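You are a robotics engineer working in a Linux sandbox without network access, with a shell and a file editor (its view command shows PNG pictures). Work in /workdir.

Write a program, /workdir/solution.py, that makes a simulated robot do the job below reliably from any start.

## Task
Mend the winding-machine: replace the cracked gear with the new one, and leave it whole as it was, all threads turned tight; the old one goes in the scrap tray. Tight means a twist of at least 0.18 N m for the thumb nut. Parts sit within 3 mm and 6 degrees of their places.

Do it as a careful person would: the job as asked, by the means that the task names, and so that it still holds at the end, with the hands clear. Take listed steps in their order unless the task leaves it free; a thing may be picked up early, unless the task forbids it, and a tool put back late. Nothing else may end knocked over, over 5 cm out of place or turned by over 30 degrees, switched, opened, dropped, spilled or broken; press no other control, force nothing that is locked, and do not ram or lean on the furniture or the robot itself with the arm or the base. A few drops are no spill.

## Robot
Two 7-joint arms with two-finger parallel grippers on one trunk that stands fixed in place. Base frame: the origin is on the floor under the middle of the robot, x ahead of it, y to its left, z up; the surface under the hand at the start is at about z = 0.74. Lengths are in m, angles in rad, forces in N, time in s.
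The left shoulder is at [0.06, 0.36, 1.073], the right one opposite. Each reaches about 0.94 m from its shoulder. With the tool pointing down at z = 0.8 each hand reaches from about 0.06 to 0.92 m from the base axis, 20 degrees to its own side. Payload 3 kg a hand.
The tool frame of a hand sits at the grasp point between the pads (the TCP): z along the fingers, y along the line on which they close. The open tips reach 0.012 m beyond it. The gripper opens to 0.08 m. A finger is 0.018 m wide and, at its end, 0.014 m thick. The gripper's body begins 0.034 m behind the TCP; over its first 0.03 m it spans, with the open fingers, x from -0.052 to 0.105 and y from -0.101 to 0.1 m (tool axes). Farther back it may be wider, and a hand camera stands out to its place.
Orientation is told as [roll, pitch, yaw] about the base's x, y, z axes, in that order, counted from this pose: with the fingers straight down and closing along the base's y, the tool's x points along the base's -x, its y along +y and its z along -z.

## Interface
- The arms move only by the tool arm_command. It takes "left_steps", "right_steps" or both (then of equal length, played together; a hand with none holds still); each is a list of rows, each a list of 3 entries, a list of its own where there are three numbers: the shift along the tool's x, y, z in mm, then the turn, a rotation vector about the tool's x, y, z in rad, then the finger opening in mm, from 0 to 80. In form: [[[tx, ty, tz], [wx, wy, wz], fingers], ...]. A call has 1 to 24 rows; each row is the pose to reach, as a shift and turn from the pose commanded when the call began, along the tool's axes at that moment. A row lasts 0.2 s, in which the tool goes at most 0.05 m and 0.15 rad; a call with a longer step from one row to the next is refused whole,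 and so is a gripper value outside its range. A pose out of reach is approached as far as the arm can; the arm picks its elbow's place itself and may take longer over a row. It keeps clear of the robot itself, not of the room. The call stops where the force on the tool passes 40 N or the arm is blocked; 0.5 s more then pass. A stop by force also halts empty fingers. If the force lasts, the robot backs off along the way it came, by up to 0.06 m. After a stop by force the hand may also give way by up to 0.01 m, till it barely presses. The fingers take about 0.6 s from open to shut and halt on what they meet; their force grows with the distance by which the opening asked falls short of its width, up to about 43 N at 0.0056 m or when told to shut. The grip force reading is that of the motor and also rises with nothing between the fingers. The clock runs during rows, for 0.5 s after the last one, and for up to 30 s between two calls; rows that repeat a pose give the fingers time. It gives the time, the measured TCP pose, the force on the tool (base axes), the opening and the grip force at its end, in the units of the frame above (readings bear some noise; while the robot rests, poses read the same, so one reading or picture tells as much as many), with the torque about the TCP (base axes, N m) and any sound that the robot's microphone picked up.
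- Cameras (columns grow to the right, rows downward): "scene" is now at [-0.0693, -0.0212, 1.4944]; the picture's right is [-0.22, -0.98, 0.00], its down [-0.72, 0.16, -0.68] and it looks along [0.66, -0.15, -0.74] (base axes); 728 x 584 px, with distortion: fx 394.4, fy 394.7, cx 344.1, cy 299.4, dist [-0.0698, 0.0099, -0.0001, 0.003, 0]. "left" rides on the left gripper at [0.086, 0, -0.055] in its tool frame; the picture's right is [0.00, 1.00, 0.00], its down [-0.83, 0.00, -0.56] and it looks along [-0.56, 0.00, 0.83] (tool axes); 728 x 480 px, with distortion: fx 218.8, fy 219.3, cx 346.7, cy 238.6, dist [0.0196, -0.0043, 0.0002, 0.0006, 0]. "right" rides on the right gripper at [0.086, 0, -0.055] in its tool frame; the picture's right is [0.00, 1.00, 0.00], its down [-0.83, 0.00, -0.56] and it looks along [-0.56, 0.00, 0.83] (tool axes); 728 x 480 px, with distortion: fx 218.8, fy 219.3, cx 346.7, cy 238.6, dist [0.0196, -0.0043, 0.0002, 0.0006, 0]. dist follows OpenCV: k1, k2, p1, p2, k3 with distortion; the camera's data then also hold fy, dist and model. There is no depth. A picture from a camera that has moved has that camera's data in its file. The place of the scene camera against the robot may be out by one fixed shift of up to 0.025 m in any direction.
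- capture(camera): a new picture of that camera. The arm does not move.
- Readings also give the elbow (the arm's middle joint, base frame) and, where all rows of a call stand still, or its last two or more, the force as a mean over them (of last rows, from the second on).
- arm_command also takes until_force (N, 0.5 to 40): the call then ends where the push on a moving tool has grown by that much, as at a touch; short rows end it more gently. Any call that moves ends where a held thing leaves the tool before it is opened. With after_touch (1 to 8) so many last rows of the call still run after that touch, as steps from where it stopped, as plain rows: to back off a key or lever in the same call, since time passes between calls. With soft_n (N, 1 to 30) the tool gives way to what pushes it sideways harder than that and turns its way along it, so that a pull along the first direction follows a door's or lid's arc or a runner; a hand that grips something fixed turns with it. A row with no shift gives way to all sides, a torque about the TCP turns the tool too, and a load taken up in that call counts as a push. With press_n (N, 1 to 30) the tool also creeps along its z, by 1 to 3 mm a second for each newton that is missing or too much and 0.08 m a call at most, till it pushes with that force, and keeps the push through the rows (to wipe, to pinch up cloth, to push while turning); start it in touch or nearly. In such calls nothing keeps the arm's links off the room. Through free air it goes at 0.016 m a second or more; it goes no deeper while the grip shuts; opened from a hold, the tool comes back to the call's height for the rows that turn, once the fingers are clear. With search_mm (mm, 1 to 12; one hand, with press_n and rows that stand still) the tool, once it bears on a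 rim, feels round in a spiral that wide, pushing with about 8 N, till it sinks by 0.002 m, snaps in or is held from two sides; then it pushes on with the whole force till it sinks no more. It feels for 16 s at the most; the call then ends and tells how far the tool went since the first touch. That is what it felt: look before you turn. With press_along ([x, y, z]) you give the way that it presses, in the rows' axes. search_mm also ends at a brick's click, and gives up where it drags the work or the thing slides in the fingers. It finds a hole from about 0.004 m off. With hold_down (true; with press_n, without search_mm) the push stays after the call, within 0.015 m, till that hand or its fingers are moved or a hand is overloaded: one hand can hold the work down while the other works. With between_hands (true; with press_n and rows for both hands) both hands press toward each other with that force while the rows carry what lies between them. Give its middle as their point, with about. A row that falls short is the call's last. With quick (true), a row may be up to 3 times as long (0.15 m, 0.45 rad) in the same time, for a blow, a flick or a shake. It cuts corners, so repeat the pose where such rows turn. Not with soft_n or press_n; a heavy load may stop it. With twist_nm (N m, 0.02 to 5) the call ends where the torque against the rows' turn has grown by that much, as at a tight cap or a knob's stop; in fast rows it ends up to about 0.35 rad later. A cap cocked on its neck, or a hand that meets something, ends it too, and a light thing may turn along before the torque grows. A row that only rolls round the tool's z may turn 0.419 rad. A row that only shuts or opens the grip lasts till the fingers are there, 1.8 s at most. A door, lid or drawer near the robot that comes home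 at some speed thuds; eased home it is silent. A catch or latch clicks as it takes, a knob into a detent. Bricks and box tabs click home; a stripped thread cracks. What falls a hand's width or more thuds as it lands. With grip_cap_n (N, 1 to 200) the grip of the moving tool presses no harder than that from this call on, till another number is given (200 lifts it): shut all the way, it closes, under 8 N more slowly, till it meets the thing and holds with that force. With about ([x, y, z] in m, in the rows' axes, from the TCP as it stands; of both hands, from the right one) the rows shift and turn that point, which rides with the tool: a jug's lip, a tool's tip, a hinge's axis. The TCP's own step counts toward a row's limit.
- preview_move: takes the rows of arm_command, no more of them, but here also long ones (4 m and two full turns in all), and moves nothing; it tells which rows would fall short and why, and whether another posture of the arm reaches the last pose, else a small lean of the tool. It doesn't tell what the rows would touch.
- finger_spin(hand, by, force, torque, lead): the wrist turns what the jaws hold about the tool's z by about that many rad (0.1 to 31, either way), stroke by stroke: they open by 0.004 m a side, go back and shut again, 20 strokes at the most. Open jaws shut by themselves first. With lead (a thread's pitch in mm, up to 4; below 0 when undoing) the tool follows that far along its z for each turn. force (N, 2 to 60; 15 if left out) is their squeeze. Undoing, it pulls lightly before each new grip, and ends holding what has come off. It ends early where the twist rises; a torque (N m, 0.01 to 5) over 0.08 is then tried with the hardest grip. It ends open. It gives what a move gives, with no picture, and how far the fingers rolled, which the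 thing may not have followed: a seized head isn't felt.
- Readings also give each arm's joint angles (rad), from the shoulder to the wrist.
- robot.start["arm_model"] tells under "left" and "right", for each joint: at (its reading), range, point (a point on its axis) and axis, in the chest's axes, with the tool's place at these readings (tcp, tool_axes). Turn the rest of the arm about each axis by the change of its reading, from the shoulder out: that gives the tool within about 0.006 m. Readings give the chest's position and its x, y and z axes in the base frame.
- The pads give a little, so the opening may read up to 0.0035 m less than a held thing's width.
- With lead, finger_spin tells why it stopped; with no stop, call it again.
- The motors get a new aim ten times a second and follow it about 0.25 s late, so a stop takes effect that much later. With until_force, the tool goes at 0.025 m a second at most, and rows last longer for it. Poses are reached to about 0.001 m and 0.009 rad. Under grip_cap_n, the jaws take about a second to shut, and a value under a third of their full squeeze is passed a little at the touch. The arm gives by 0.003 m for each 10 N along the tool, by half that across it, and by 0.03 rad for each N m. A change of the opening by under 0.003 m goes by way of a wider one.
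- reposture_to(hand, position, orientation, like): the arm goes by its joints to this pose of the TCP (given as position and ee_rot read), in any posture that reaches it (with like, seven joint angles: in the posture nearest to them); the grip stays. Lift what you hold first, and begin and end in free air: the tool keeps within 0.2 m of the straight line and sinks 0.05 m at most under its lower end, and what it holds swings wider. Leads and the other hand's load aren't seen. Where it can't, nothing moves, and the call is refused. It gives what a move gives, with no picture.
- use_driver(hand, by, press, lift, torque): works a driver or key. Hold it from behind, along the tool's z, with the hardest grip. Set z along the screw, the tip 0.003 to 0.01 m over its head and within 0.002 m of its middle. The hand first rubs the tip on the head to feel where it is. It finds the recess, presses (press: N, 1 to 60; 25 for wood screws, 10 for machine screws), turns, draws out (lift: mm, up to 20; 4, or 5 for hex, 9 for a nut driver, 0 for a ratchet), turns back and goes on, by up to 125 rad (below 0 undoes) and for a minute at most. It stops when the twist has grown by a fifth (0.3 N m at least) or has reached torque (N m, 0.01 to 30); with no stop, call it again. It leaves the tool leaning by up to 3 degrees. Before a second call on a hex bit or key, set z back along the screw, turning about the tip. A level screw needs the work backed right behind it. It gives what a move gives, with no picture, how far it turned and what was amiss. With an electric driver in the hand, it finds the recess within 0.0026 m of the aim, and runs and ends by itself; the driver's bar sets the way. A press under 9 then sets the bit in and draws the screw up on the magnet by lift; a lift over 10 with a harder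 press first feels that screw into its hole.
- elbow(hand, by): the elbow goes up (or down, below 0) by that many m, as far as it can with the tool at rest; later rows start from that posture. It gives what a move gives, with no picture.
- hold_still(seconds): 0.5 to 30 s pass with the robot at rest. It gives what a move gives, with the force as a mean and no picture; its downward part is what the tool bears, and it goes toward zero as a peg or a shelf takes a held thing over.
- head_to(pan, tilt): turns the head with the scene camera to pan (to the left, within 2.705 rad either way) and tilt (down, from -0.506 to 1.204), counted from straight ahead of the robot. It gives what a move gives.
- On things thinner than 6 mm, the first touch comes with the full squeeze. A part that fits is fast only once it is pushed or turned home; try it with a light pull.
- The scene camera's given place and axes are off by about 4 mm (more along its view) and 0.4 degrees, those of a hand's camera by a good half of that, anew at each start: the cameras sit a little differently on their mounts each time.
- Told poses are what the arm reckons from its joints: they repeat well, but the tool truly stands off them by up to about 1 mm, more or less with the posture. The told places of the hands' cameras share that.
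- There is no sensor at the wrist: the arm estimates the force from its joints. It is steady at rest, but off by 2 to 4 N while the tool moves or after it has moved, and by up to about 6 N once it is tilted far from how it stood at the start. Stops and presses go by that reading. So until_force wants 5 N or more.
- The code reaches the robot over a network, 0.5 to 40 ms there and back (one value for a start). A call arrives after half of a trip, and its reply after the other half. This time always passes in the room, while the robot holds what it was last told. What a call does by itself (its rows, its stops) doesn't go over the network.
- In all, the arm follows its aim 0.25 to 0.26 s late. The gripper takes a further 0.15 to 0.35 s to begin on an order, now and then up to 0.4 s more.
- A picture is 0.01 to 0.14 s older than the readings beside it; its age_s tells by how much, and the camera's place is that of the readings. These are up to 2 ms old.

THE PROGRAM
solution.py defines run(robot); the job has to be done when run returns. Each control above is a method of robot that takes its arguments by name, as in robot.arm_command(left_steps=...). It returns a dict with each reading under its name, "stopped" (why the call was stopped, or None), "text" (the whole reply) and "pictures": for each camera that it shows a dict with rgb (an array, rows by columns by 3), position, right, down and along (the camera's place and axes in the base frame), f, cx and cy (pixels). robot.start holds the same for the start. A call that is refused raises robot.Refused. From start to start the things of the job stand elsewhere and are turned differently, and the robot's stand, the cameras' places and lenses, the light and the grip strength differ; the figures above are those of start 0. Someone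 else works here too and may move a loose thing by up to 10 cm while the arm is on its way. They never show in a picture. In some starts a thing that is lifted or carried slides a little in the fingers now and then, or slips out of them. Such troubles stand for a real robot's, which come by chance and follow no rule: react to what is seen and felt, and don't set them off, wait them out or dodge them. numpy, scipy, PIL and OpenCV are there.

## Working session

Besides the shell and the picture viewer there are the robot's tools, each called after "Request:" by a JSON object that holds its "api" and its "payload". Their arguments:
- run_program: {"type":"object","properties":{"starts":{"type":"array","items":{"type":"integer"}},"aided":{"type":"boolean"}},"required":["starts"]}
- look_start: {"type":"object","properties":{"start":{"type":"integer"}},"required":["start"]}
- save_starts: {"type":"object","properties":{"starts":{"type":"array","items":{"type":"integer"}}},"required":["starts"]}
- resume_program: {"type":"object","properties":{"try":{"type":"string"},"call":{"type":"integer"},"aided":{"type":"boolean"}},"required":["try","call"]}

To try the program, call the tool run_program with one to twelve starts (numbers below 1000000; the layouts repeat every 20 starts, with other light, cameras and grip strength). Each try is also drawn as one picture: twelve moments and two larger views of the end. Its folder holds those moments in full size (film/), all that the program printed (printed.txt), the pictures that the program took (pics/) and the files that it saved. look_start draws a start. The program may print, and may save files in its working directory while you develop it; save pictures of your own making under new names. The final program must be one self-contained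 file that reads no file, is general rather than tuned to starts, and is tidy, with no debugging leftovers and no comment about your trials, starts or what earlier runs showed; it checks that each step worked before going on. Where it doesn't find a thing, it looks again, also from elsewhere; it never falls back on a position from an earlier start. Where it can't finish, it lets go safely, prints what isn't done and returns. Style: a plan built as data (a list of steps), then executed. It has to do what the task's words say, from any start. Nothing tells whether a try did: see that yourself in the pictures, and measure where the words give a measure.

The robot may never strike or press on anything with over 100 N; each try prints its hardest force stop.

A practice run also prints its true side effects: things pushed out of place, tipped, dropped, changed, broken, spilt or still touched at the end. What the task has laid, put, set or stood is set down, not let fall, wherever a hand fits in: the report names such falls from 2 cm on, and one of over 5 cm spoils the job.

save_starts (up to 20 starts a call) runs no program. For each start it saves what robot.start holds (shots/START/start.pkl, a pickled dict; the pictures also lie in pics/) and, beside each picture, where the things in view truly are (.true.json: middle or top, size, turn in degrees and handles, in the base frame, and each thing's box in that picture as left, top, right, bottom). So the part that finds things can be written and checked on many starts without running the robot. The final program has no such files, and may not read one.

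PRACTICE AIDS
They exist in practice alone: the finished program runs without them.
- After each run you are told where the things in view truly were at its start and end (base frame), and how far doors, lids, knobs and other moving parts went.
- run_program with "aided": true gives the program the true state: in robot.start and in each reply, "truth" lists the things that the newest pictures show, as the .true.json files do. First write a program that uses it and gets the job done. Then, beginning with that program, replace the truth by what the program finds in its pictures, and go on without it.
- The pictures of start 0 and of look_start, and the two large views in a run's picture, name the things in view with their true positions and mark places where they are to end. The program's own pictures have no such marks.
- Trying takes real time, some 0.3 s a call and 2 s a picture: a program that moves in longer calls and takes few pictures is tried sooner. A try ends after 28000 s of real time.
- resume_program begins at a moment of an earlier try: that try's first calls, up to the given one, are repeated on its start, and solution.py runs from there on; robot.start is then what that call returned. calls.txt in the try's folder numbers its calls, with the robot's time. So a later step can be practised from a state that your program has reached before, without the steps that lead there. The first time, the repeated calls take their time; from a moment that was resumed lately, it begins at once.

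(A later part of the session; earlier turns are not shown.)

```bash
cd /workdir; cat src/f_job.py
```

```text
# ---------------------------------------------------------------- the job

TRIES = 8
TIGHT = 0.35         # N m; well over what the task asks for
STROKE = 4.55        # rad that the wrist turns a nut in one go
NIP = 0.35           # rad more after the torque was felt, since that reading is coarse
DRAG = 25 * MM       # by which a part is drawn out of a corner in one go
SLID = (3 * MM, 0.3 * MM, 3 * MM, 0.01, 0.03, 0.03)


class Handling(Bench):
    """Picks parts up and sets them down, and stands up those that have fallen."""

    def take_hold(self, part):
        hand = self.hand
        view = self.locate(part, self.from_close_by)
        if part.kind in (NEW_GEAR, CRACKED_GEAR) and not self.is_mounted(part):
            yaws = yaw_of(part.frame) + np.arange(6) * part.kind.period
            part.frame = pose(*part.frame[:3, 3], hexagon_yaw(view, part.frame, yaws))
        if part.kind is BRIDGE and not self.is_mounted(part):
            part.frame = best(self.sight([view], part, way) for way in all_round(part.frame, 180 * DEG)).frame
        stance = self.stance(part)
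        hand.align(raised(stance, above(hand.at, stance)))
        if hand.feel(stance, 12, pace=5 * MM):
            raise astray(part, "is not clear for the fingers")
        hand.align(stance)
        hand.grip(part)

    def lift(self):
        """Draw the load straight up until it is clear of what is under it."""
        hand, part = self.hand, self.hand.load
        if hand.feel(self.cleared(hand.at), part.kind.push, pace=4 * MM):
            raise Setback(f"the {part.name} does not come free")

    def set_down(self, stance):
        hand, part = self.hand, self.hand.load
        self.travel(raised(stance, CLEARANCE))
        if not hand.feel(raised(stance, -10 * MM), 6, pace=1.5 * MM):
            raise Setback(f"nothing bears the {part.name}")
        rest = stance @ hand.hold
        hand.let_go()
        part.frame = rest
        self.clear_off(part)

    def clear_off(self, part):
        self.hand.go(raised(self.hand.at, part.kind.height - part.kind.grip + 28 * MM))

    def put_aside(self):
        self.travel(raised(self.berth(), CLEARANCE + 3 * MM))
        self.set_down(self.berth([self.screened(self.look(), self.others())]))

    def stands_ready(self, part, views, found, yaw):
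        """Whether a part that was found stands upright, with room to grip it; if so, its frame is set to that."""
        kind, seat = part.kind, self.seat(part)
        frame = kind.resting(yaw=yaw + (wrapped(yaw_of(part.frame) - yaw, kind.period) if kind.period else 0))
        frame = nudged(frame, part.centre[:3, 3] - placed(frame, kind.middle))
        if apart(frame, seat) < 4 * MM:
            frame = nudged(frame, gap(frame, seat)[0] * (1, 1, above(frame, seat) < 3 * MM))
        else:
            frame = raised(frame, -self.relief(2 * MM, but=part).gaps(placed(frame, kind.points)).min())
        upright, fallen = match(views, kind.fallen, frame, STANDING if kind.period else UNTURNED), part.frame
        if upright.weight < found.weight - 0.15:
            return False
        try:
            part.frame = upright.frame
            self.stance(part)
        except Setback:
            part.frame = fallen
            return False
        return True

    def handiest_pinch(self, part):
        relief = self.relief(2 * MM)
        return next((option for option in pinch_options(part.kind, part.frame)
                     if self.has_room(option[0], option[-1], relief)), None)

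    def pick_up_as_it_lies(self, part, stance, width, hold, opening):
        hand, over = self.hand, self.cleared(stance, opening)
        self.travel(over, opening)
        hand.align(over)
        if hand.feel(stance, 7) and above(hand.at, stance) > 3 * MM:
            raise Setback(f"the {part.name} is not clear for the fingers")
        hand.pinch(part, width, hold)
        self.lift()

    def way_to_drag(self, part):
        """A frame of the hand whose shut fingertips bear on the part, and a pull toward open ground."""
        points, tips = placed(part.frame, part.kind.points), hand_points(SHUT)
        own, tight, wide = Relief(points, 0), self.relief(2 * MM, but=part), self.relief(20 * MM, but=part)

        def hindrance(pull):
            blocked = -min(0, tight.gaps(points + pull / 2).min(), tight.gaps(points + pull).min())
            return blocked + abs(points[:, 2] - wide.gaps(points + pull) - self.mat[0, 2]).mean()

        spots = sorted(np.random.default_rng(0).permutation(points)[:40], key=lambda at: apart(pose(*at), part.centre))
        for pull, spot in product(sorted(lathe((DRAG / MM, 0), sides=12), key=hindrance)[:3], spots):
            for stance in by_ease(all_round(pose(*spot), 30 * DEG)):
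                gaps = own.gaps(placed(stance, tips))
                sunk = raised(stance, -gaps.min() - 2 * MM)
                if tips[gaps.argmin(), 2] < -10 * MM and all(self.has_room(at, SHUT, tight)
                                                             for at in (sunk, nudged(sunk, pull))):
                    return sunk, pull
        raise Cornered(f"the {part.name} lies where the fingers cannot get at it")

    def drag(self, part):
        hand, (stance, pull) = self.hand, self.way_to_drag(part)
        self.travel(self.cleared(stance, SHUT), SHUT)
        hand.align(raised(stance, above(hand.at, stance)))
        if hand.feel(raised(stance, -6 * MM), 5, pace=1.5 * MM):
            hand.follow([hand.at] * 4 + hand.path(nudged(hand.at, pull), 1.3 * MM), press_n=7)
            part.frame = nudged(part.frame, pull / 2)

    def retrieve(self, part):
        """Find a part that has gone astray and stand it on the mat, a quarter turn at a time if need be."""
        for _ in range(7):
            last = part.frame
            views, found = self.trace(part)
            if part.kind is BRIDGE:
                # Its faces look alike: take it that it has turned no more than it must, and away from the winder.
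                outward = gap(self.winder.frame, part.frame)[0] * (1, 1, 0)
                up = outward / (norm(outward) + 20 * MM) + (0, 0, 1)
                ways = [way @ flip for way in all_round(part.frame, 180 * DEG) for flip in (pose(), BRIDGE_FLIP)]
                part.frame = max(ways, key=lambda way: way[:3, 2] @ up + way[:3, 0] @ last[:3, 0])
            if self.stands_ready(part, views, found, yaw_of(last)):
                part.astray = False
                return
            pinch = part.misses < 2 and self.handiest_pinch(part)
            if pinch:
                views = [self.screened(view, self.others()) for view in views]
                part.misses += 1
                self.pick_up_as_it_lies(part, *pinch)
                self.set_down(self.berth(views))
                part.misses = 0
            else:
                part.misses = 0
                self.drag(part)
            self.straighten()
        raise Cornered(f"the {part.name} will not stand")

    def straighten(self):
        self.travel(self.cleared(levelled(raised(self.hand.at, 30 * MM))))
        self.hand.unwind()

    def round_up(self, can_wait):
        """Retrieve the parts that are astray. While the winder is being stripped, a cornered one can wait."""
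        for part in self.things.values():
            if part.astray and part.kind.pinches:
                try:
                    self.retrieve(part)
                except Cornered:
                    if not can_wait:
                        raise
                self.use(self.right)

    def free_hand(self):
        """Put down what the hand holds, and draw it back."""
        hand = self.hand
        try:
            if hand.load:
                self.lift()
                self.put_aside()
        except (Setback, self.robot.Refused):
            if hand.load:
                hand.feel(raised(hand.at, -0.15), 6)
        hand.let_go()
        self.straighten()


class Job(Handling):
    """The steps of the plan. Each starts from what it sees, so it can be tried again."""

    def take_off(self, part):
        self.round_up(can_wait=True)
        if part.astray and not self.is_mounted(part):
            return
        self.locate_winder()
        self.take_hold(part)
        if part.kind is NUT and self.is_mounted(part):
            self.undo_thread(part)
        self.lift()
        self.put_aside()
        self.locate(part, self.from_close_by)

    def scrap(self, part):
        self.round_up(can_wait=not part.astray)
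        tray = self.tray
        if not self.right.reaches(tray.frame):
            if not self.left.reaches(part.frame):
                self.use(self.right)
                self.take_off(part)
            self.use(self.left)
        self.locate(tray, self.from_afar)
        self.take_hold(part)
        self.lift()
        places = all_round(raised(tray.frame, TRAY_FLOOR), 15 * DEG)
        self.set_down(self.easiest([place @ inverse(self.hand.hold) for place in places], part))
        view = self.locate(tray, self.from_afar)
        found = self.sight([view], part, part.frame)
        if found.share < part.kind.sure or apart(found.frame, tray.frame) > 20 * MM:
            raise Setback(f"the {part.name} does not lie in the tray")
        self.use(self.right)

    def check_hold(self):
        """Note where the load hangs in the fingers, and make sure that it has not slid far."""
        hand, part = self.hand, self.hand.load
        if not part.kind.taper:
            found = match([hand.look().within(hand.at)], part.kind.marks, hand.hold, SLID, (12, 8, 5, 3, 2, 2))
            if above(hand.hold, found.frame) > 2 * MM or apart(hand.hold, found.frame) > 2.5 * MM:
                hand.hold = nudged(hand.hold, gap(hand.hold, found.frame)[0])
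        if norm(placed(hand.hold, (0, 0, part.kind.grip))) > 4 * MM:
            raise Setback(f"the {part.name} has slid in the fingers")

    def is_proud(self, part):
        return above(self.hand.at @ self.hand.hold, self.seat(part)) > part.kind.proud

    def insert(self, part, turn):
        """Bring the load onto its seat, turned by so much; where it catches, feel for the way in."""
        hand, kind = self.hand, part.kind
        places = all_round(turned(self.seat(part), turn), kind.seat_turn)
        home = self.easiest([place @ inverse(hand.hold) for place in places], part)
        self.travel(raised(home, kind.entry + CLEARANCE))
        self.check_hold()
        height = kind.entry + 6 * MM
        for probe in kind.probes:
            aim = turned(home, probe * DEG)
            hand.align(raised(aim, height))
            hand.feel(raised(aim, -8 * MM), kind.push, pace=1.5 * MM)
            if self.is_proud(part):
                self.check_hold()
            if self.is_proud(part):
                hand.go(raised(hand.at, 2 * MM))
                hand.feel_for_hole(kind.push + 3)
            if not self.is_proud(part):
                return
            height = above(hand.at, home) + 3 * MM
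            hand.go(raised(hand.at, 3 * MM))
        raise Setback(f"the {part.name} does not go onto its seat")

    def confirm(self, part, view, slack=3.5 * DEG):
        """Make sure by a picture that the part sits in its place."""
        seat, kind = self.seat(part), part.kind
        found = self.sight([view], part, pose(*seat[:3, 3], yaw_of(seat if kind.period else part.frame), kind.lean))
        if found.share < kind.sure or apart(found.frame, seat) > 2.5 * MM:
            raise Setback(f"the {part.name} is not seen in its place")
        part.frame = found.frame
        if kind.period and abs(self.askew(part, part.frame, kind.period)) > slack:
            raise Setback(f"the {part.name} is turned from how it stood")

    def fit(self, part, mate=None):
        """Put a part on; if it has a mate, it is turned to engage that, and then back to how it stood."""
        self.round_up(can_wait=False)
        hand, view, turn = self.hand, self.locate_winder(), 0.0
        if mate:
            turn = self.askew(mate, self.sight([view], mate, self.seat(mate)).frame, mate.kind.period)
            turn /= RATIO if mate.kind is PINION else 1
        self.take_hold(part)
        if part.kind is not NUT or not self.is_mounted(part) or self.is_loose(part):
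            self.lift()
            self.insert(part, turn)
        if part.kind is NUT:
            self.tighten(part)
        elif mate:
            hand.twist(-self.askew(part, hand.at @ hand.hold, part.kind.seat_turn), pace=0.05)
        hand.let_go()
        self.clear_off(part)
        self.confirm(part, self.locate_winder())

    def regrip(self, nut, stroke):
        """Take the nut anew, with room in the wrist for this stroke."""
        hand = self.hand
        hand.let_go()
        hand.twist(-hand.wound(hand.at) - stroke / 2)
        hand.pinch(nut, nut.kind.width, hand.hold)

    def is_loose(self, nut):
        """Try the nut in the fingers with a light pull."""
        low = self.hand.at
        caught = self.hand.feel(raised(low, 6 * MM), nut.kind.push, pace=2 * MM)
        if caught:
            self.hand.go(low)
        return not caught

    def undo_thread(self, nut):
        engaged = THREAD_LENGTH - above(nut.frame, self.seat(nut))
        for stroke in range(1, 16):
            self.regrip(nut, STROKE)
            self.hand.twist(STROKE, THREAD_PITCH)
            if stroke * STROKE / TURN * THREAD_PITCH > engaged and self.is_loose(nut):
                return
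        raise Setback(f"the {nut.name} does not come off")

    def tighten(self, nut):
        """Run the nut down, the last bit slowly, until three fresh grips in a row find it tight."""
        hand, home = self.hand, raised(self.seat(nut), nut.kind.grip)
        left, slowly, firm = THREAD_LENGTH / THREAD_PITCH * TURN, False, 0
        for _ in range(40):
            stroke, pace = (2.2, 0.1) if slowly else (STROKE, 0.41)
            self.regrip(nut, -stroke)
            stopped = hand.twist(-stroke, THREAD_PITCH * (above(hand.at, home) > MM), pace, twist_nm=TIGHT)
            firm = firm + 1 if slowly and stopped else 0
            if firm == 2:
                hand.twist(-NIP, pace=0.05)
            if firm == 3:
                return
            left -= stroke / (2 if stopped else 1)
            slowly = stopped or left < STROKE
        raise Setback(f"the {nut.name} does not come tight")

    def wind_back(self, cone, gear):
        """If the wheels were turned while the parts went on, turn them back by the cone."""
        self.round_up(can_wait=False)
        for _ in range(5):
            off = wrapped(self.train_yaw([self.locate_winder()], gear) - yaw_of(gear.seat))
            if abs(off) < 2 * DEG:
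                return
            self.take_hold(cone)
            self.hand.twist(np.clip(-RATIO * off, -1, 1), pace=0.05)
            self.hand.let_go()
            self.clear_off(cone)
        raise Setback("the wheels do not turn back")

    def inspect(self, *parts):
        view = self.locate_winder()
        for part in parts:
            self.confirm(part, view, slack=6 * DEG)


PLAN = [
    (Job.survey,),
    (Job.take_off, "cone"),
    (Job.take_off, "cap"),
    (Job.take_off, "crank"),
    (Job.take_off, "first nut"),
    (Job.take_off, "second nut"),
    (Job.take_off, "bridge"),
    (Job.scrap, "cracked gear"),
    (Job.fit, "new gear", "pinion"),
    (Job.fit, "bridge"),
    (Job.fit, "first nut"),
    (Job.fit, "second nut"),
    (Job.fit, "crank", "new gear"),
    (Job.fit, "cap"),
    (Job.fit, "cone"),
    (Job.wind_back, "cone", "new gear"),
    (Job.inspect, "new gear", "first nut", "second nut", "crank", "cap", "cone"),
    (Job.withdraw,),
]


def describe(step):
    return " ".join([step[0].__name__.replace("_", " "), *step[1:2]])


def attempt(job, step):
    """Carry out one step, trying again after a setback; tells whether it was done."""
    action, *names = step
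    for _ in range(TRIES):
        try:
            action(job, *map(job.things.get, names))
            return True
        except (Setback, job.robot.Refused) as trouble:
            print(f"{describe(step)}: {trouble}")
        try:
            job.free_hand()
        except (Setback, job.robot.Refused) as trouble:
            print(f"freeing the hand: {trouble}")
    return False


def run(robot):
    job = Job(robot)
    for done, step in enumerate(PLAN):
        if not attempt(job, step):
            print("Not done:", ", ".join(map(describe, PLAN[done:])))
            attempt(job, PLAN[-1])
            return
    print("The winder is mended.")
```

```bash
cd /workdir; cat dev/rec.sh dev/sum.sh; cat dev/log.py; ls runs | tail -14; ls runs/018_start147 | head -20; cat runs/018_start147/printed.txt
```

```text
#!/bin/sh
for d in runs/$1; do echo "== $d"; grep 'SETBACK\|X slip\|FALLEN\|STANDS.*True\|PINCHED\|DRAG\|BERTH\|REFUSED\|Trace\|Error\|limit at 40' $d/log.txt | sed 's/  */ /g; s/\. [rl] .*limit at 40.*/40N/; s/SETBACK the.*is not in the fingers/LOST/; s/\[ /[/g' | cut -c1-${2:-150}; done
#!/bin/sh
# sum.sh NNN : setbacks and anomalies
for d in runs/$1_*; do echo "== $d"; grep 'SETBACK\|> search\|REFUSED\|Trace\|HEARD [^ps]\|press_n' $d/log.txt | sed 's/  */ /g; s/\. [rl] 4 .*press_n.*->/FEEL/' | cut -c1-${2:-70} | tr '\n' '|'; echo; done


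# ================= dev logging =================
import pickle, time, functools, json, traceback
np.set_printoptions(precision=1, suppress=True, linewidth=220)
_log = open('log.txt', 'w')
class _S: t = 0; truth = []; job = None; n = 0; depth = 0; reply = None
def _p(*a): print('%6.1f' % _S.t, '  ' * _S.depth, *a, file=_log, flush=True)
def _f(F):
    if F is None: return 'None'
    return '(%.1f %.1f %.1f y%.1f t%.1f)' % (*(F[:3, 3] * 1000), yaw_of(F) / DEG, tilt_of(F) / DEG)
_NAMES = {'winder': 'winder base', 'new gear': 'gear', 'bridge': 'gear bridge', 'first nut': 'thumb nut', 'second nut': 'thumb nut', 'cap': 'axle cap', 'cone': 'winding cone'}
def _true(thing, F=None):
    F = thing.frame if F is None else F
    T = [t for t in _S.truth if t['name'] == _NAMES.get(thing.name, thing.name) and 'centre' in t]
    if not T or F is None: return ''
    t = min(T, key=lambda t: norm(np.array(t['centre']) - F[:3, 3]))
    G = pose(*t['centre'][:2], t['foot_top_z'][0], (t['yaw'] + (180 if thing.kind in (CRANK, BRIDGE) else 90)) * DEG)
    if thing.kind is CRANK: G = G @ pose(.0164, 0, .001)
    if thing.kind is CRACKED_GEAR: G = G @ pose(-.003)
    return 'ERR %s yaw %.1f tilt %s' % ((F - G)[:3, 3] * 1000, wrapped(yaw_of(F) - yaw_of(G), 60 * DEG if thing.kind not in (CRANK, BRIDGE) else TURN) / DEG, t['tilt'])
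class _Robot:
    def __init__(s, r): s._r = r; s.start = r.start; s.Refused = r.Refused
    def __getattr__(s, name):
        def call(**kw):
            try: o = getattr(s._r, name)(**kw)
            except s.Refused as e: _p('REFUSED', name, e); raise
            _S.t = o.get('time_s', _S.t); _S.reply = o
            t = o.get('truth')
            if t is not None: _S.truth = t['things'] if isinstance(t, dict) else t
            if name == 'arm_command':
                h = 'left' if 'left_steps' in kw else 'right'; rows = kw[h + '_steps']
                _p('.', h[0], len(rows), np.array(rows[-1][0]), '%.2f' % rows[-1][1][2], rows[-1][2], {k: v for k, v in kw.items() if 'steps' not in k} or '', '->', np.array(o[h + '_position']) * 1000, np.array(o[h + '_ee_rot']) / DEG,
                   'w%.1f g%.0f' % (o[h + '_gripper_width'] * 1000, o[h + '_grip_force']), 'f', np.array(o[h + '_ft_force']), 'tz', o[h + '_wrist_torque'][2], 'q', np.array(o[h + '_joint angles']), (o['stopped'] or '')[:110], 'HEARD %s' % o['heard'] if o.get('heard') else '')
            if name == 'reposture_to': _p('REPOSTURE', o['right_joint angles'], o['left_joint angles'])
            if name == 'capture':
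                _S.n += 1; pic = dict(o['pictures'][kw['camera']]); j = _S.job
                cv2.imwrite('p%03d.png' % _S.n, pic.pop('rgb')[:, :, ::-1])
                pic.update(at=j.hand.at, mount=j.hand.mount, told=j.hand.told_mount, w=j.hand.width, truth=_S.truth, load=j.hand.load and j.hand.load.name, hold=j.hand.hold, frames={k: v.frame for k, v in j.things.items()}, seats={k: v.seat for k, v in j.things.items()}, cam=kw['camera'])
                pickle.dump(pic, open('p%03d.pkl' % _S.n, 'wb')); _p('PIC', _S.n, kw['camera'])
            return o
        return call
def _wrap(cls, name, after=None, quiet=False):
    fn = getattr(cls, name)
    @functools.wraps(fn)
    def w(self, *a, **k):
        if not quiet: _p('>', name, *[x.name for x in a if isinstance(x, Thing)])
        _S.depth += 1
        try: r = fn(self, *a, **k)
        except Setback as e:
            if not getattr(e, 'told', 0): e.told = 1; _p('SETBACK', e)
            raise
        finally: _S.depth -= 1
        if after: after(self, r, *a, **k)
        return r
    setattr(cls, name, w)
for _n in ('survey', 'take_off', 'scrap', 'fit', 'inspect', 'withdraw', 'free_hand', 'retrieve', 'look_round', 'set_down', 'search', 'put_aside', 'undo_thread', 'tighten', 'lift', 'check_hold'):
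    _wrap(Job, _n)
_wrap(Job, 'sight', lambda s, r, views, thing, guess, **k: _p('SIGHT', thing.name, _f(r.frame), 'moved', gap(guess, r.frame)[0] * 1000, 'share %.2f' % r.share, _true(thing, r.frame)), True)
_wrap(Job, 'take_hold', lambda s, r, p: _p('HELD', p.name, 'w%.1f' % (s.hand.width * 1000), _f(s.hand.hold), _true(p, s.hand.at @ s.hand.hold)))
_wrap(Job, 'insert', lambda s, r, p, *a: _p('INSERTED', p.name, 'turn', r and round(r / DEG, 1), 'rel', _f(inverse(s.seat(p)) @ s.hand.at @ s.hand.hold), _true(p, s.hand.at @ s.hand.hold)))
_E = lambda f: np.round(Rotation.from_matrix(f[:3, :3]).as_euler('xyz') / DEG).astype(int)
def _tc(thing, F):
    c = placed(F, (thing.kind.points.min(0) + thing.kind.points.max(0)) / 2)
    T = [t for t in _S.truth if t['name'] == _NAMES.get(thing.name, thing.name) and 'centre' in t]
    if not T: return ''
    t = min(T, key=lambda t: norm(np.array(t['centre']) - c))
    return 'CERR %s truetilt %s yaw %s' % ((c - t['centre']) * 1000, t['tilt'], t['yaw'])
_wrap(Job, 'spot_fallen', lambda s, r, v, p, span: _p('FALLEN', p.name, span, _f(r.frame), 'share %.2f w %.2f' % (r.share, r.weight), _tc(p, r.frame)), True)
_wrap(Job, 'stands_ready', lambda s, r, p, *a: _p('STANDS', p.name, r, _f(p.frame)), True)
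_wrap(Job, 'way_to_drag', lambda s, r, p: _p('DRAG', p.name, gap(p.centre, r[0])[0] * 1000, 'yaw %.0f' % (yaw_of(r[0]) / DEG), 'pull', r[1] * 1000), True)
_wrap(Job, 'pick_up_as_it_lies', lambda s, r, p, *a: _p('PINCHED', p.name, 'w%.1f/%.1f o%.0f' % (s.hand.width * 1000, s.hand.grasp * 1000, s.hand.opening * 1000), 'tcp', inverse(s.hand.hold)[:3, 3] * 1000, 'hand', _E(s.hand.at), 'tilt %.0f' % (tilt_of(s.hand.at @ s.hand.hold) / DEG), _tc(p, s.hand.at @ s.hand.hold)))
_wrap(Job, 'berth', lambda s, r, *a: s.hand.load.astray and _p('BERTH', _E(r), _f(r @ s.hand.hold)), True)
_match = match
def match(views, marks, guess, doubt=STANDING, *a, **k):
    r = _match(views, marks, guess, doubt, *a, **k)
    if doubt is SLID:
        h = _S.job.hand; _p('INHAND', h.load.name, np.concatenate(gap(guess, r.frame)) * 1000, 'share %.2f' % r.share, _true(h.load, h.at @ h.hold))
    return r
PLAN = [(getattr(Job, s[0].__name__),) + s[1:] for s in PLAN]
_init = Job.__init__
def _i(self, robot): _S.job = self; _init(self, robot)
Job.__init__ = _i
_run = run
def run(robot):
    try: _run(_Robot(robot))
    except Exception: _p(traceback.format_exc()); raise
    _p('END cpu %.0f' % time.process_time())
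017_start138
017_start139
018_start140
018_start141
018_start142
018_start143
018_start144
018_start145
018_start147
018_start149
018_start150
018_start153
018_start155
018_start158
calls.txt
film
film.png
log.txt
p001.pkl
p001.png
p002.pkl
p002.png
p003.pkl
p003.png
p004.pkl
p004.png
p005.pkl
p005.png
p006.pkl
p006.png
p007.pkl
p007.png
p008.pkl
p008.png
fit bridge: the bridge leaves no room for the hand
fit bridge: the bridge will not stand
fit bridge: the bridge does not go onto its seat
fit bridge: the bridge leaves no room for the hand
fit bridge: the bridge is not in the fingers
dev time limit
```

```bash
cd /workdir; cat dev/x4.py dev/x4a.py; dev/rec.sh 018_start147 170
```

```text
# ================= dev: injected slips =================
import zlib
class _I: rng = None; todo = {}; fitting = False
def _arm(job):
    r = _I.rng = np.random.default_rng(zlib.crc32(job.robot.start['pictures']['scene']['rgb'].tobytes()) + SALT)
    _I.todo = {n: r.uniform(0.15, 1) for n in DROPS(r)}
    _p('X plan', _I.todo)
def _back(job): _I.fitting = True
_fly = Hand.fly
def fly(self, frames):
    p = self.load
    if p and not p.astray and (p.name, _I.fitting) in _I.todo and len(frames) > 4 and apart(frames[0], frames[-1]) > .04:
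        u = _I.todo.pop((p.name, _I.fitting))
        k = int((u if _I.fitting else 1 - u) * (len(frames) - 2))
        steps = self.steps(self.rows(frames[:k + 3][-24:])); rows = list(steps.values())[0]
        if k + 3 > 24:
            _fly(self, frames[:k - 5]); steps = self.steps(self.rows(frames[k - 5:k + 3])); rows = list(steps.values())[0]
        for row in rows[-3:]: row[2] = round(self.grasp * 1000 + 5, 1)
        self.note(self.robot.arm_command(**steps)); _p('X slip', p.name, _I.fitting, k, len(frames))
        return self.follow([self.at])
    return _fly(self, frames)
Hand.fly = fly
PLAN = [(_arm,)] + PLAN[:8] + [(_back,)] + PLAN[8:]
SALT = 0
_nut = lambda r: ['first nut', 'second nut'][r.integers(2)]
DROPS = lambda r: [(_nut(r), False), ('bridge', bool(r.integers(2))), [('cracked gear', False), ('new gear', True)][r.integers(2)], (_nut(r), True), (['crank', 'cap', 'cone'][r.integers(3)], True)]
_send = Hand.send
def send(self, *a, **k):
    if _S.t > LIMIT or time.time() - _T0 > 4000: raise KeyboardInterrupt
    return _send(self, *a, **k)
Hand.send = send; _T0 = time.time(); LIMIT = 1400
_run2 = run
def run(robot):
    try: _run2(robot)
    except KeyboardInterrupt: print('dev time limit')
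def _arm2(job):
    _arm(job); r = _I.rng
    if r.uniform() < 0.34: _I.todo = {}; _I.twist = r.choice([-1, 1]) * r.uniform(10, 28) * DEG
    else:
        _I.todo = {('bridge', False): r.uniform(0.25, 0.7), ('bridge', True): r.uniform(0.1, 0.6), ('cracked gear', False): r.uniform(0.1, 1), ('new gear', True): r.uniform(0.3, 1)}
        del PLAN[12:-1]
    _p('X plan', _I.todo, getattr(_I, 'twist', 0))
PLAN[0] = (_arm2,)
_insert = Job.insert
def insert(self, part, turn):
    if part.kind is CONE and getattr(_I, 'twist', 0): self.hand.hold = self.hand.hold @ pose(yaw=_I.twist); _I.twist = 0
    return _insert(self, part, turn)
Job.insert = insert
_wrap(Job, 'train_yaw', lambda s, r, *a: _p('TRAIN %.1f' % (r / DEG)), True)
== runs/018_start147
 453.9 SETBACK the bridge leaves no room for the hand
 467.3 FALLEN bridge 0.14 (591.2 -168.6 751.6 y89.7 t0.2) share 0.85 w 0.54 CERR [0.2 0.4 0.6] truetilt 0 yaw -90.0
 467.3 DRAG bridge [4.2 3. 14.1] yaw 30 pull [-21.7 12.5 0. ]
 506.7 FALLEN bridge 0.14 (577.2 -160.2 751.3 y91.4 t0.1) share 0.86 w 0.58 CERR [0.2 -0.1 0.3] truetilt 0 yaw -88.0
 526.0 PINCHED bridge w35.7/36.0 o50 tcp [-72.1 0. 13.8] hand [0 12 91] tilt 0 CERR [-0.5 0.6 -0.1] truetilt 0 yaw -89.0
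 526.0 BERTH [0 12 180] (613.0 68.0 751.0 y-0.2 t0.0)
 552.8 FALLEN bridge 0.14 (613.3 68.4 759.4 y-0.3 t179.9) share 0.82 w 0.50 CERR [0.3 0.4 0.4] truetilt 0 yaw 0.0
 573.2 PINCHED bridge w35.6/36.0 o50 tcp [1. -0. 13.9] hand [0 -6 180] tilt 0 CERR [-0.2 0.2 0.4] truetilt 0 yaw 0.0
 573.2 BERTH [0 -6 180] (613.0 68.0 751.0 y-0.2 t0.0)
 599.3 FALLEN bridge 0.14 (613.2 67.8 751.6 y179.7 t0.1) share 0.80 w 0.46 CERR [0.2 -0.2 0.6] truetilt 0 yaw 0.0
 618.8 PINCHED bridge w35.7/36.0 o50 tcp [1. -0. 13.9] hand [0 -6 180] tilt 0 CERR [0.1 1. 1.1] truetilt 0 yaw 0.0
 618.8 BERTH [0 -6 0] (613.0 68.0 751.0 y179.8 t0.0)
 644.7 FALLEN bridge 0.14 (613.4 67.9 759.3 y179.5 t179.6) share 0.84 w 0.54 CERR [0.4 -0.1 0.3] truetilt 0 yaw 180.0
 666.0 PINCHED bridge w35.6/36.0 o50 tcp [-1. 0. 13.9] hand [0 -6 180] tilt 0 CERR [-0.5 0.2 1.1] truetilt 0 yaw 180.0
 666.0 BERTH [0 -6 180] (613.0 68.0 751.0 y179.8 t0.0)
 690.9 FALLEN bridge 0.14 (613.3 67.4 751.3 y-0.2 t0.2) share 0.80 w 0.45 CERR [0.3 0.4 0.3] truetilt 0 yaw 180.0
 708.3 PINCHED bridge w35.7/36.0 o50 tcp [-1. 0. 13.9] hand [0 -6 180] tilt 0 CERR [-1.5 0.1 0.6] truetilt 0 yaw 180.0
 708.3 BERTH [0 -6 180] (613.0 68.0 751.0 y179.8 t0.0)
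 733.6 FALLEN bridge 0.14 (613.8 67.3 759.4 y179.3 t179.8) share 0.80 w 0.45 CERR [-0.2 0.3 0.4] truetilt 0 yaw 180.0
 750.8 PINCHED bridge w35.7/36.0 o50 tcp [-1. 0. 13.9] hand [-1 -6 179] tilt 1 CERR [0.1 -0.1 0.7] truetilt 0 yaw 179.0
 750.8 BERTH [0 -6 180] (613.0 68.0 751.0 y179.8 t0.0)
 760.1 SETBACK the bridge will not stand
 776.8 FALLEN bridge 0.14 (612.6 67.6 751.5 y-0.2 t0.2) share 0.81 w 0.47 CERR [-0.4 -0.4 0.5] truetilt 0 yaw -180.0
 792.4 PINCHED bridge w35.6/36.0 o50 tcp [-1. 0. 13.9] hand [0 -6 180] tilt 0 CERR [-1.2 0.9 0.2] truetilt 0 yaw -180.0
 792.4 BERTH [0 -6 180] (613.0 68.0 751.0 y179.8 t0.0)
 816.8 FALLEN bridge 0.14 (605.5 65.4 767.5 y-0.2 t74.2) share 0.46 w 0.12 CERR [-8.5 -6.5 13.6] truetilt 0 yaw -180.0
 837.0 FALLEN bridge 0.14 (613.7 67.9 759.3 y179.8 t180.0) share 0.82 w 0.49 CERR [-0.3 -0.1 0.3] truetilt 0 yaw -180.0
 851.4 PINCHED bridge w35.7/36.0 o50 tcp [-1. 0. 13.9] hand [0 -6 180] tilt 0 CERR [-0. 0.4 0.3] truetilt 0 yaw -180.0
 851.4 BERTH [0 -6 180] (613.0 68.0 751.0 y179.8 t0.0)
 875.3 FALLEN bridge 0.14 (613.2 67.9 759.3 y179.9 t179.8) share 0.81 w 0.47 CERR [0.2 -0.1 0.3] truetilt 0 yaw -180.0
 891.1 PINCHED bridge w35.5/36.0 o50 tcp [-1. 0. 13.9] hand [0 -6 -180] tilt 0 CERR [-0.2 0.1 1.6] truetilt 0 yaw -180.0
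 891.1 BERTH [0 -6 180] (613.0 68.0 751.0 y179.8 t0.0)
 915.7 FALLEN bridge 0.14 (613.2 67.6 759.6 y179.1 t179.8) share 0.80 w 0.45 CERR [0.2 -0.4 0.6] truetilt 0 yaw 179.0
 931.5 PINCHED bridge w35.6/36.0 o50 tcp [-1. 0. 13.9] hand [0 -6 179] tilt 0 CERR [-0.6 0.5 0.6] truetilt 0 yaw 179.0
 931.5 BERTH [0 -6 180] (613.0 68.0 751.0 y179.8 t0.0)
 956.4 FALLEN bridge 0.14 (600.5 66.4 759.2 y-0.3 t168.4) share 0.52 w 0.15 CERR [-12.5 -0.8 0.3] truetilt 0 yaw 180.0
 979.0 FALLEN bridge 0.14 (613.1 67.9 759.3 y179.7 t179.9) share 0.80 w 0.46 CERR [0.1 -0.1 0.3] truetilt 0 yaw 180.0
 995.7 PINCHED bridge w35.7/36.0 o50 tcp [-1. 0. 13.9] hand [0 -6 180] tilt 0 CERR [-0.4 0.8 1.3] truetilt 0 yaw 180.0
 995.7 BERTH [0 -6 180] (613.0 68.0 751.0 y179.8 t0.0)
1020.2 FALLEN bridge 0.14 (613.1 67.7 751.4 y-0.8 t0.1) share 0.81 w 0.48 CERR [0.1 -0.3 0.4] truetilt 0 yaw 179.0
1036.9 PINCHED bridge w35.7/36.0 o50 tcp [-1. 0. 13.9] hand [0 -6 179] tilt 0 CERR [-0.2 0.6 0.5] truetilt 0 yaw 179.0
1036.9 BERTH [0 -6 180] (613.0 68.0 751.0 y179.8 t0.0)
1061.5 FALLEN bridge 0.14 (600.1 68.2 751.4 y179.9 t0.4) share 0.63 w 0.21 CERR [-12.9 0.2 0.4] truetilt 0 yaw -180.0
1061.5 STANDS bridge True (600.1 68.3 751.3 y179.9 t0.0)
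1138.0 SETBACK the bridge does not go onto its seat
1189.3 SETBACK the bridge leaves no room for the hand
1190.0 BERTH [0 0 30] (673.0 -364.0 751.0 y29.8 t0.0)
1197.2 BERTH [0 0 90] (573.0 -152.0 751.0 y89.8 t0.0)
1223.1 FALLEN bridge 0.14 (573.8 -152.0 759.1 y-90.2 t179.0) share 0.86 w 0.58 CERR [-0.3 0. 0.1] truetilt 0 yaw -90.0
1223.1 STANDS bridge True (573.7 -152.0 751.1 y89.8 t0.0)
1246.7 LOST
1262.1 FALLEN bridge 0.14 (573.5 -152.4 751.2 y89.8 t0.6) share 0.87 w 0.59 CERR [0.5 -0.4 0.2] truetilt 0 yaw -90.0
1279.4 PINCHED bridge w35.7/36.0 o50 tcp [-1. 0. 13.9] hand [0 -6 90] tilt 0 CERR [-0.3 -0.6 -0.1] truetilt 0 yaw -90.0
1279.4 BERTH [0 -6 180] (609.0 68.0 751.0 y179.8 t0.0)
1307.0 FALLEN bridge 0.14 (608.1 68.4 759.7 y0.3 t179.8) share 0.85 w 0.54 CERR [0.1 0.4 0.7] truetilt 0 yaw 1.0
1307.0 STANDS bridge True (608.1 68.4 751.5 y-179.7 t0.0)
```

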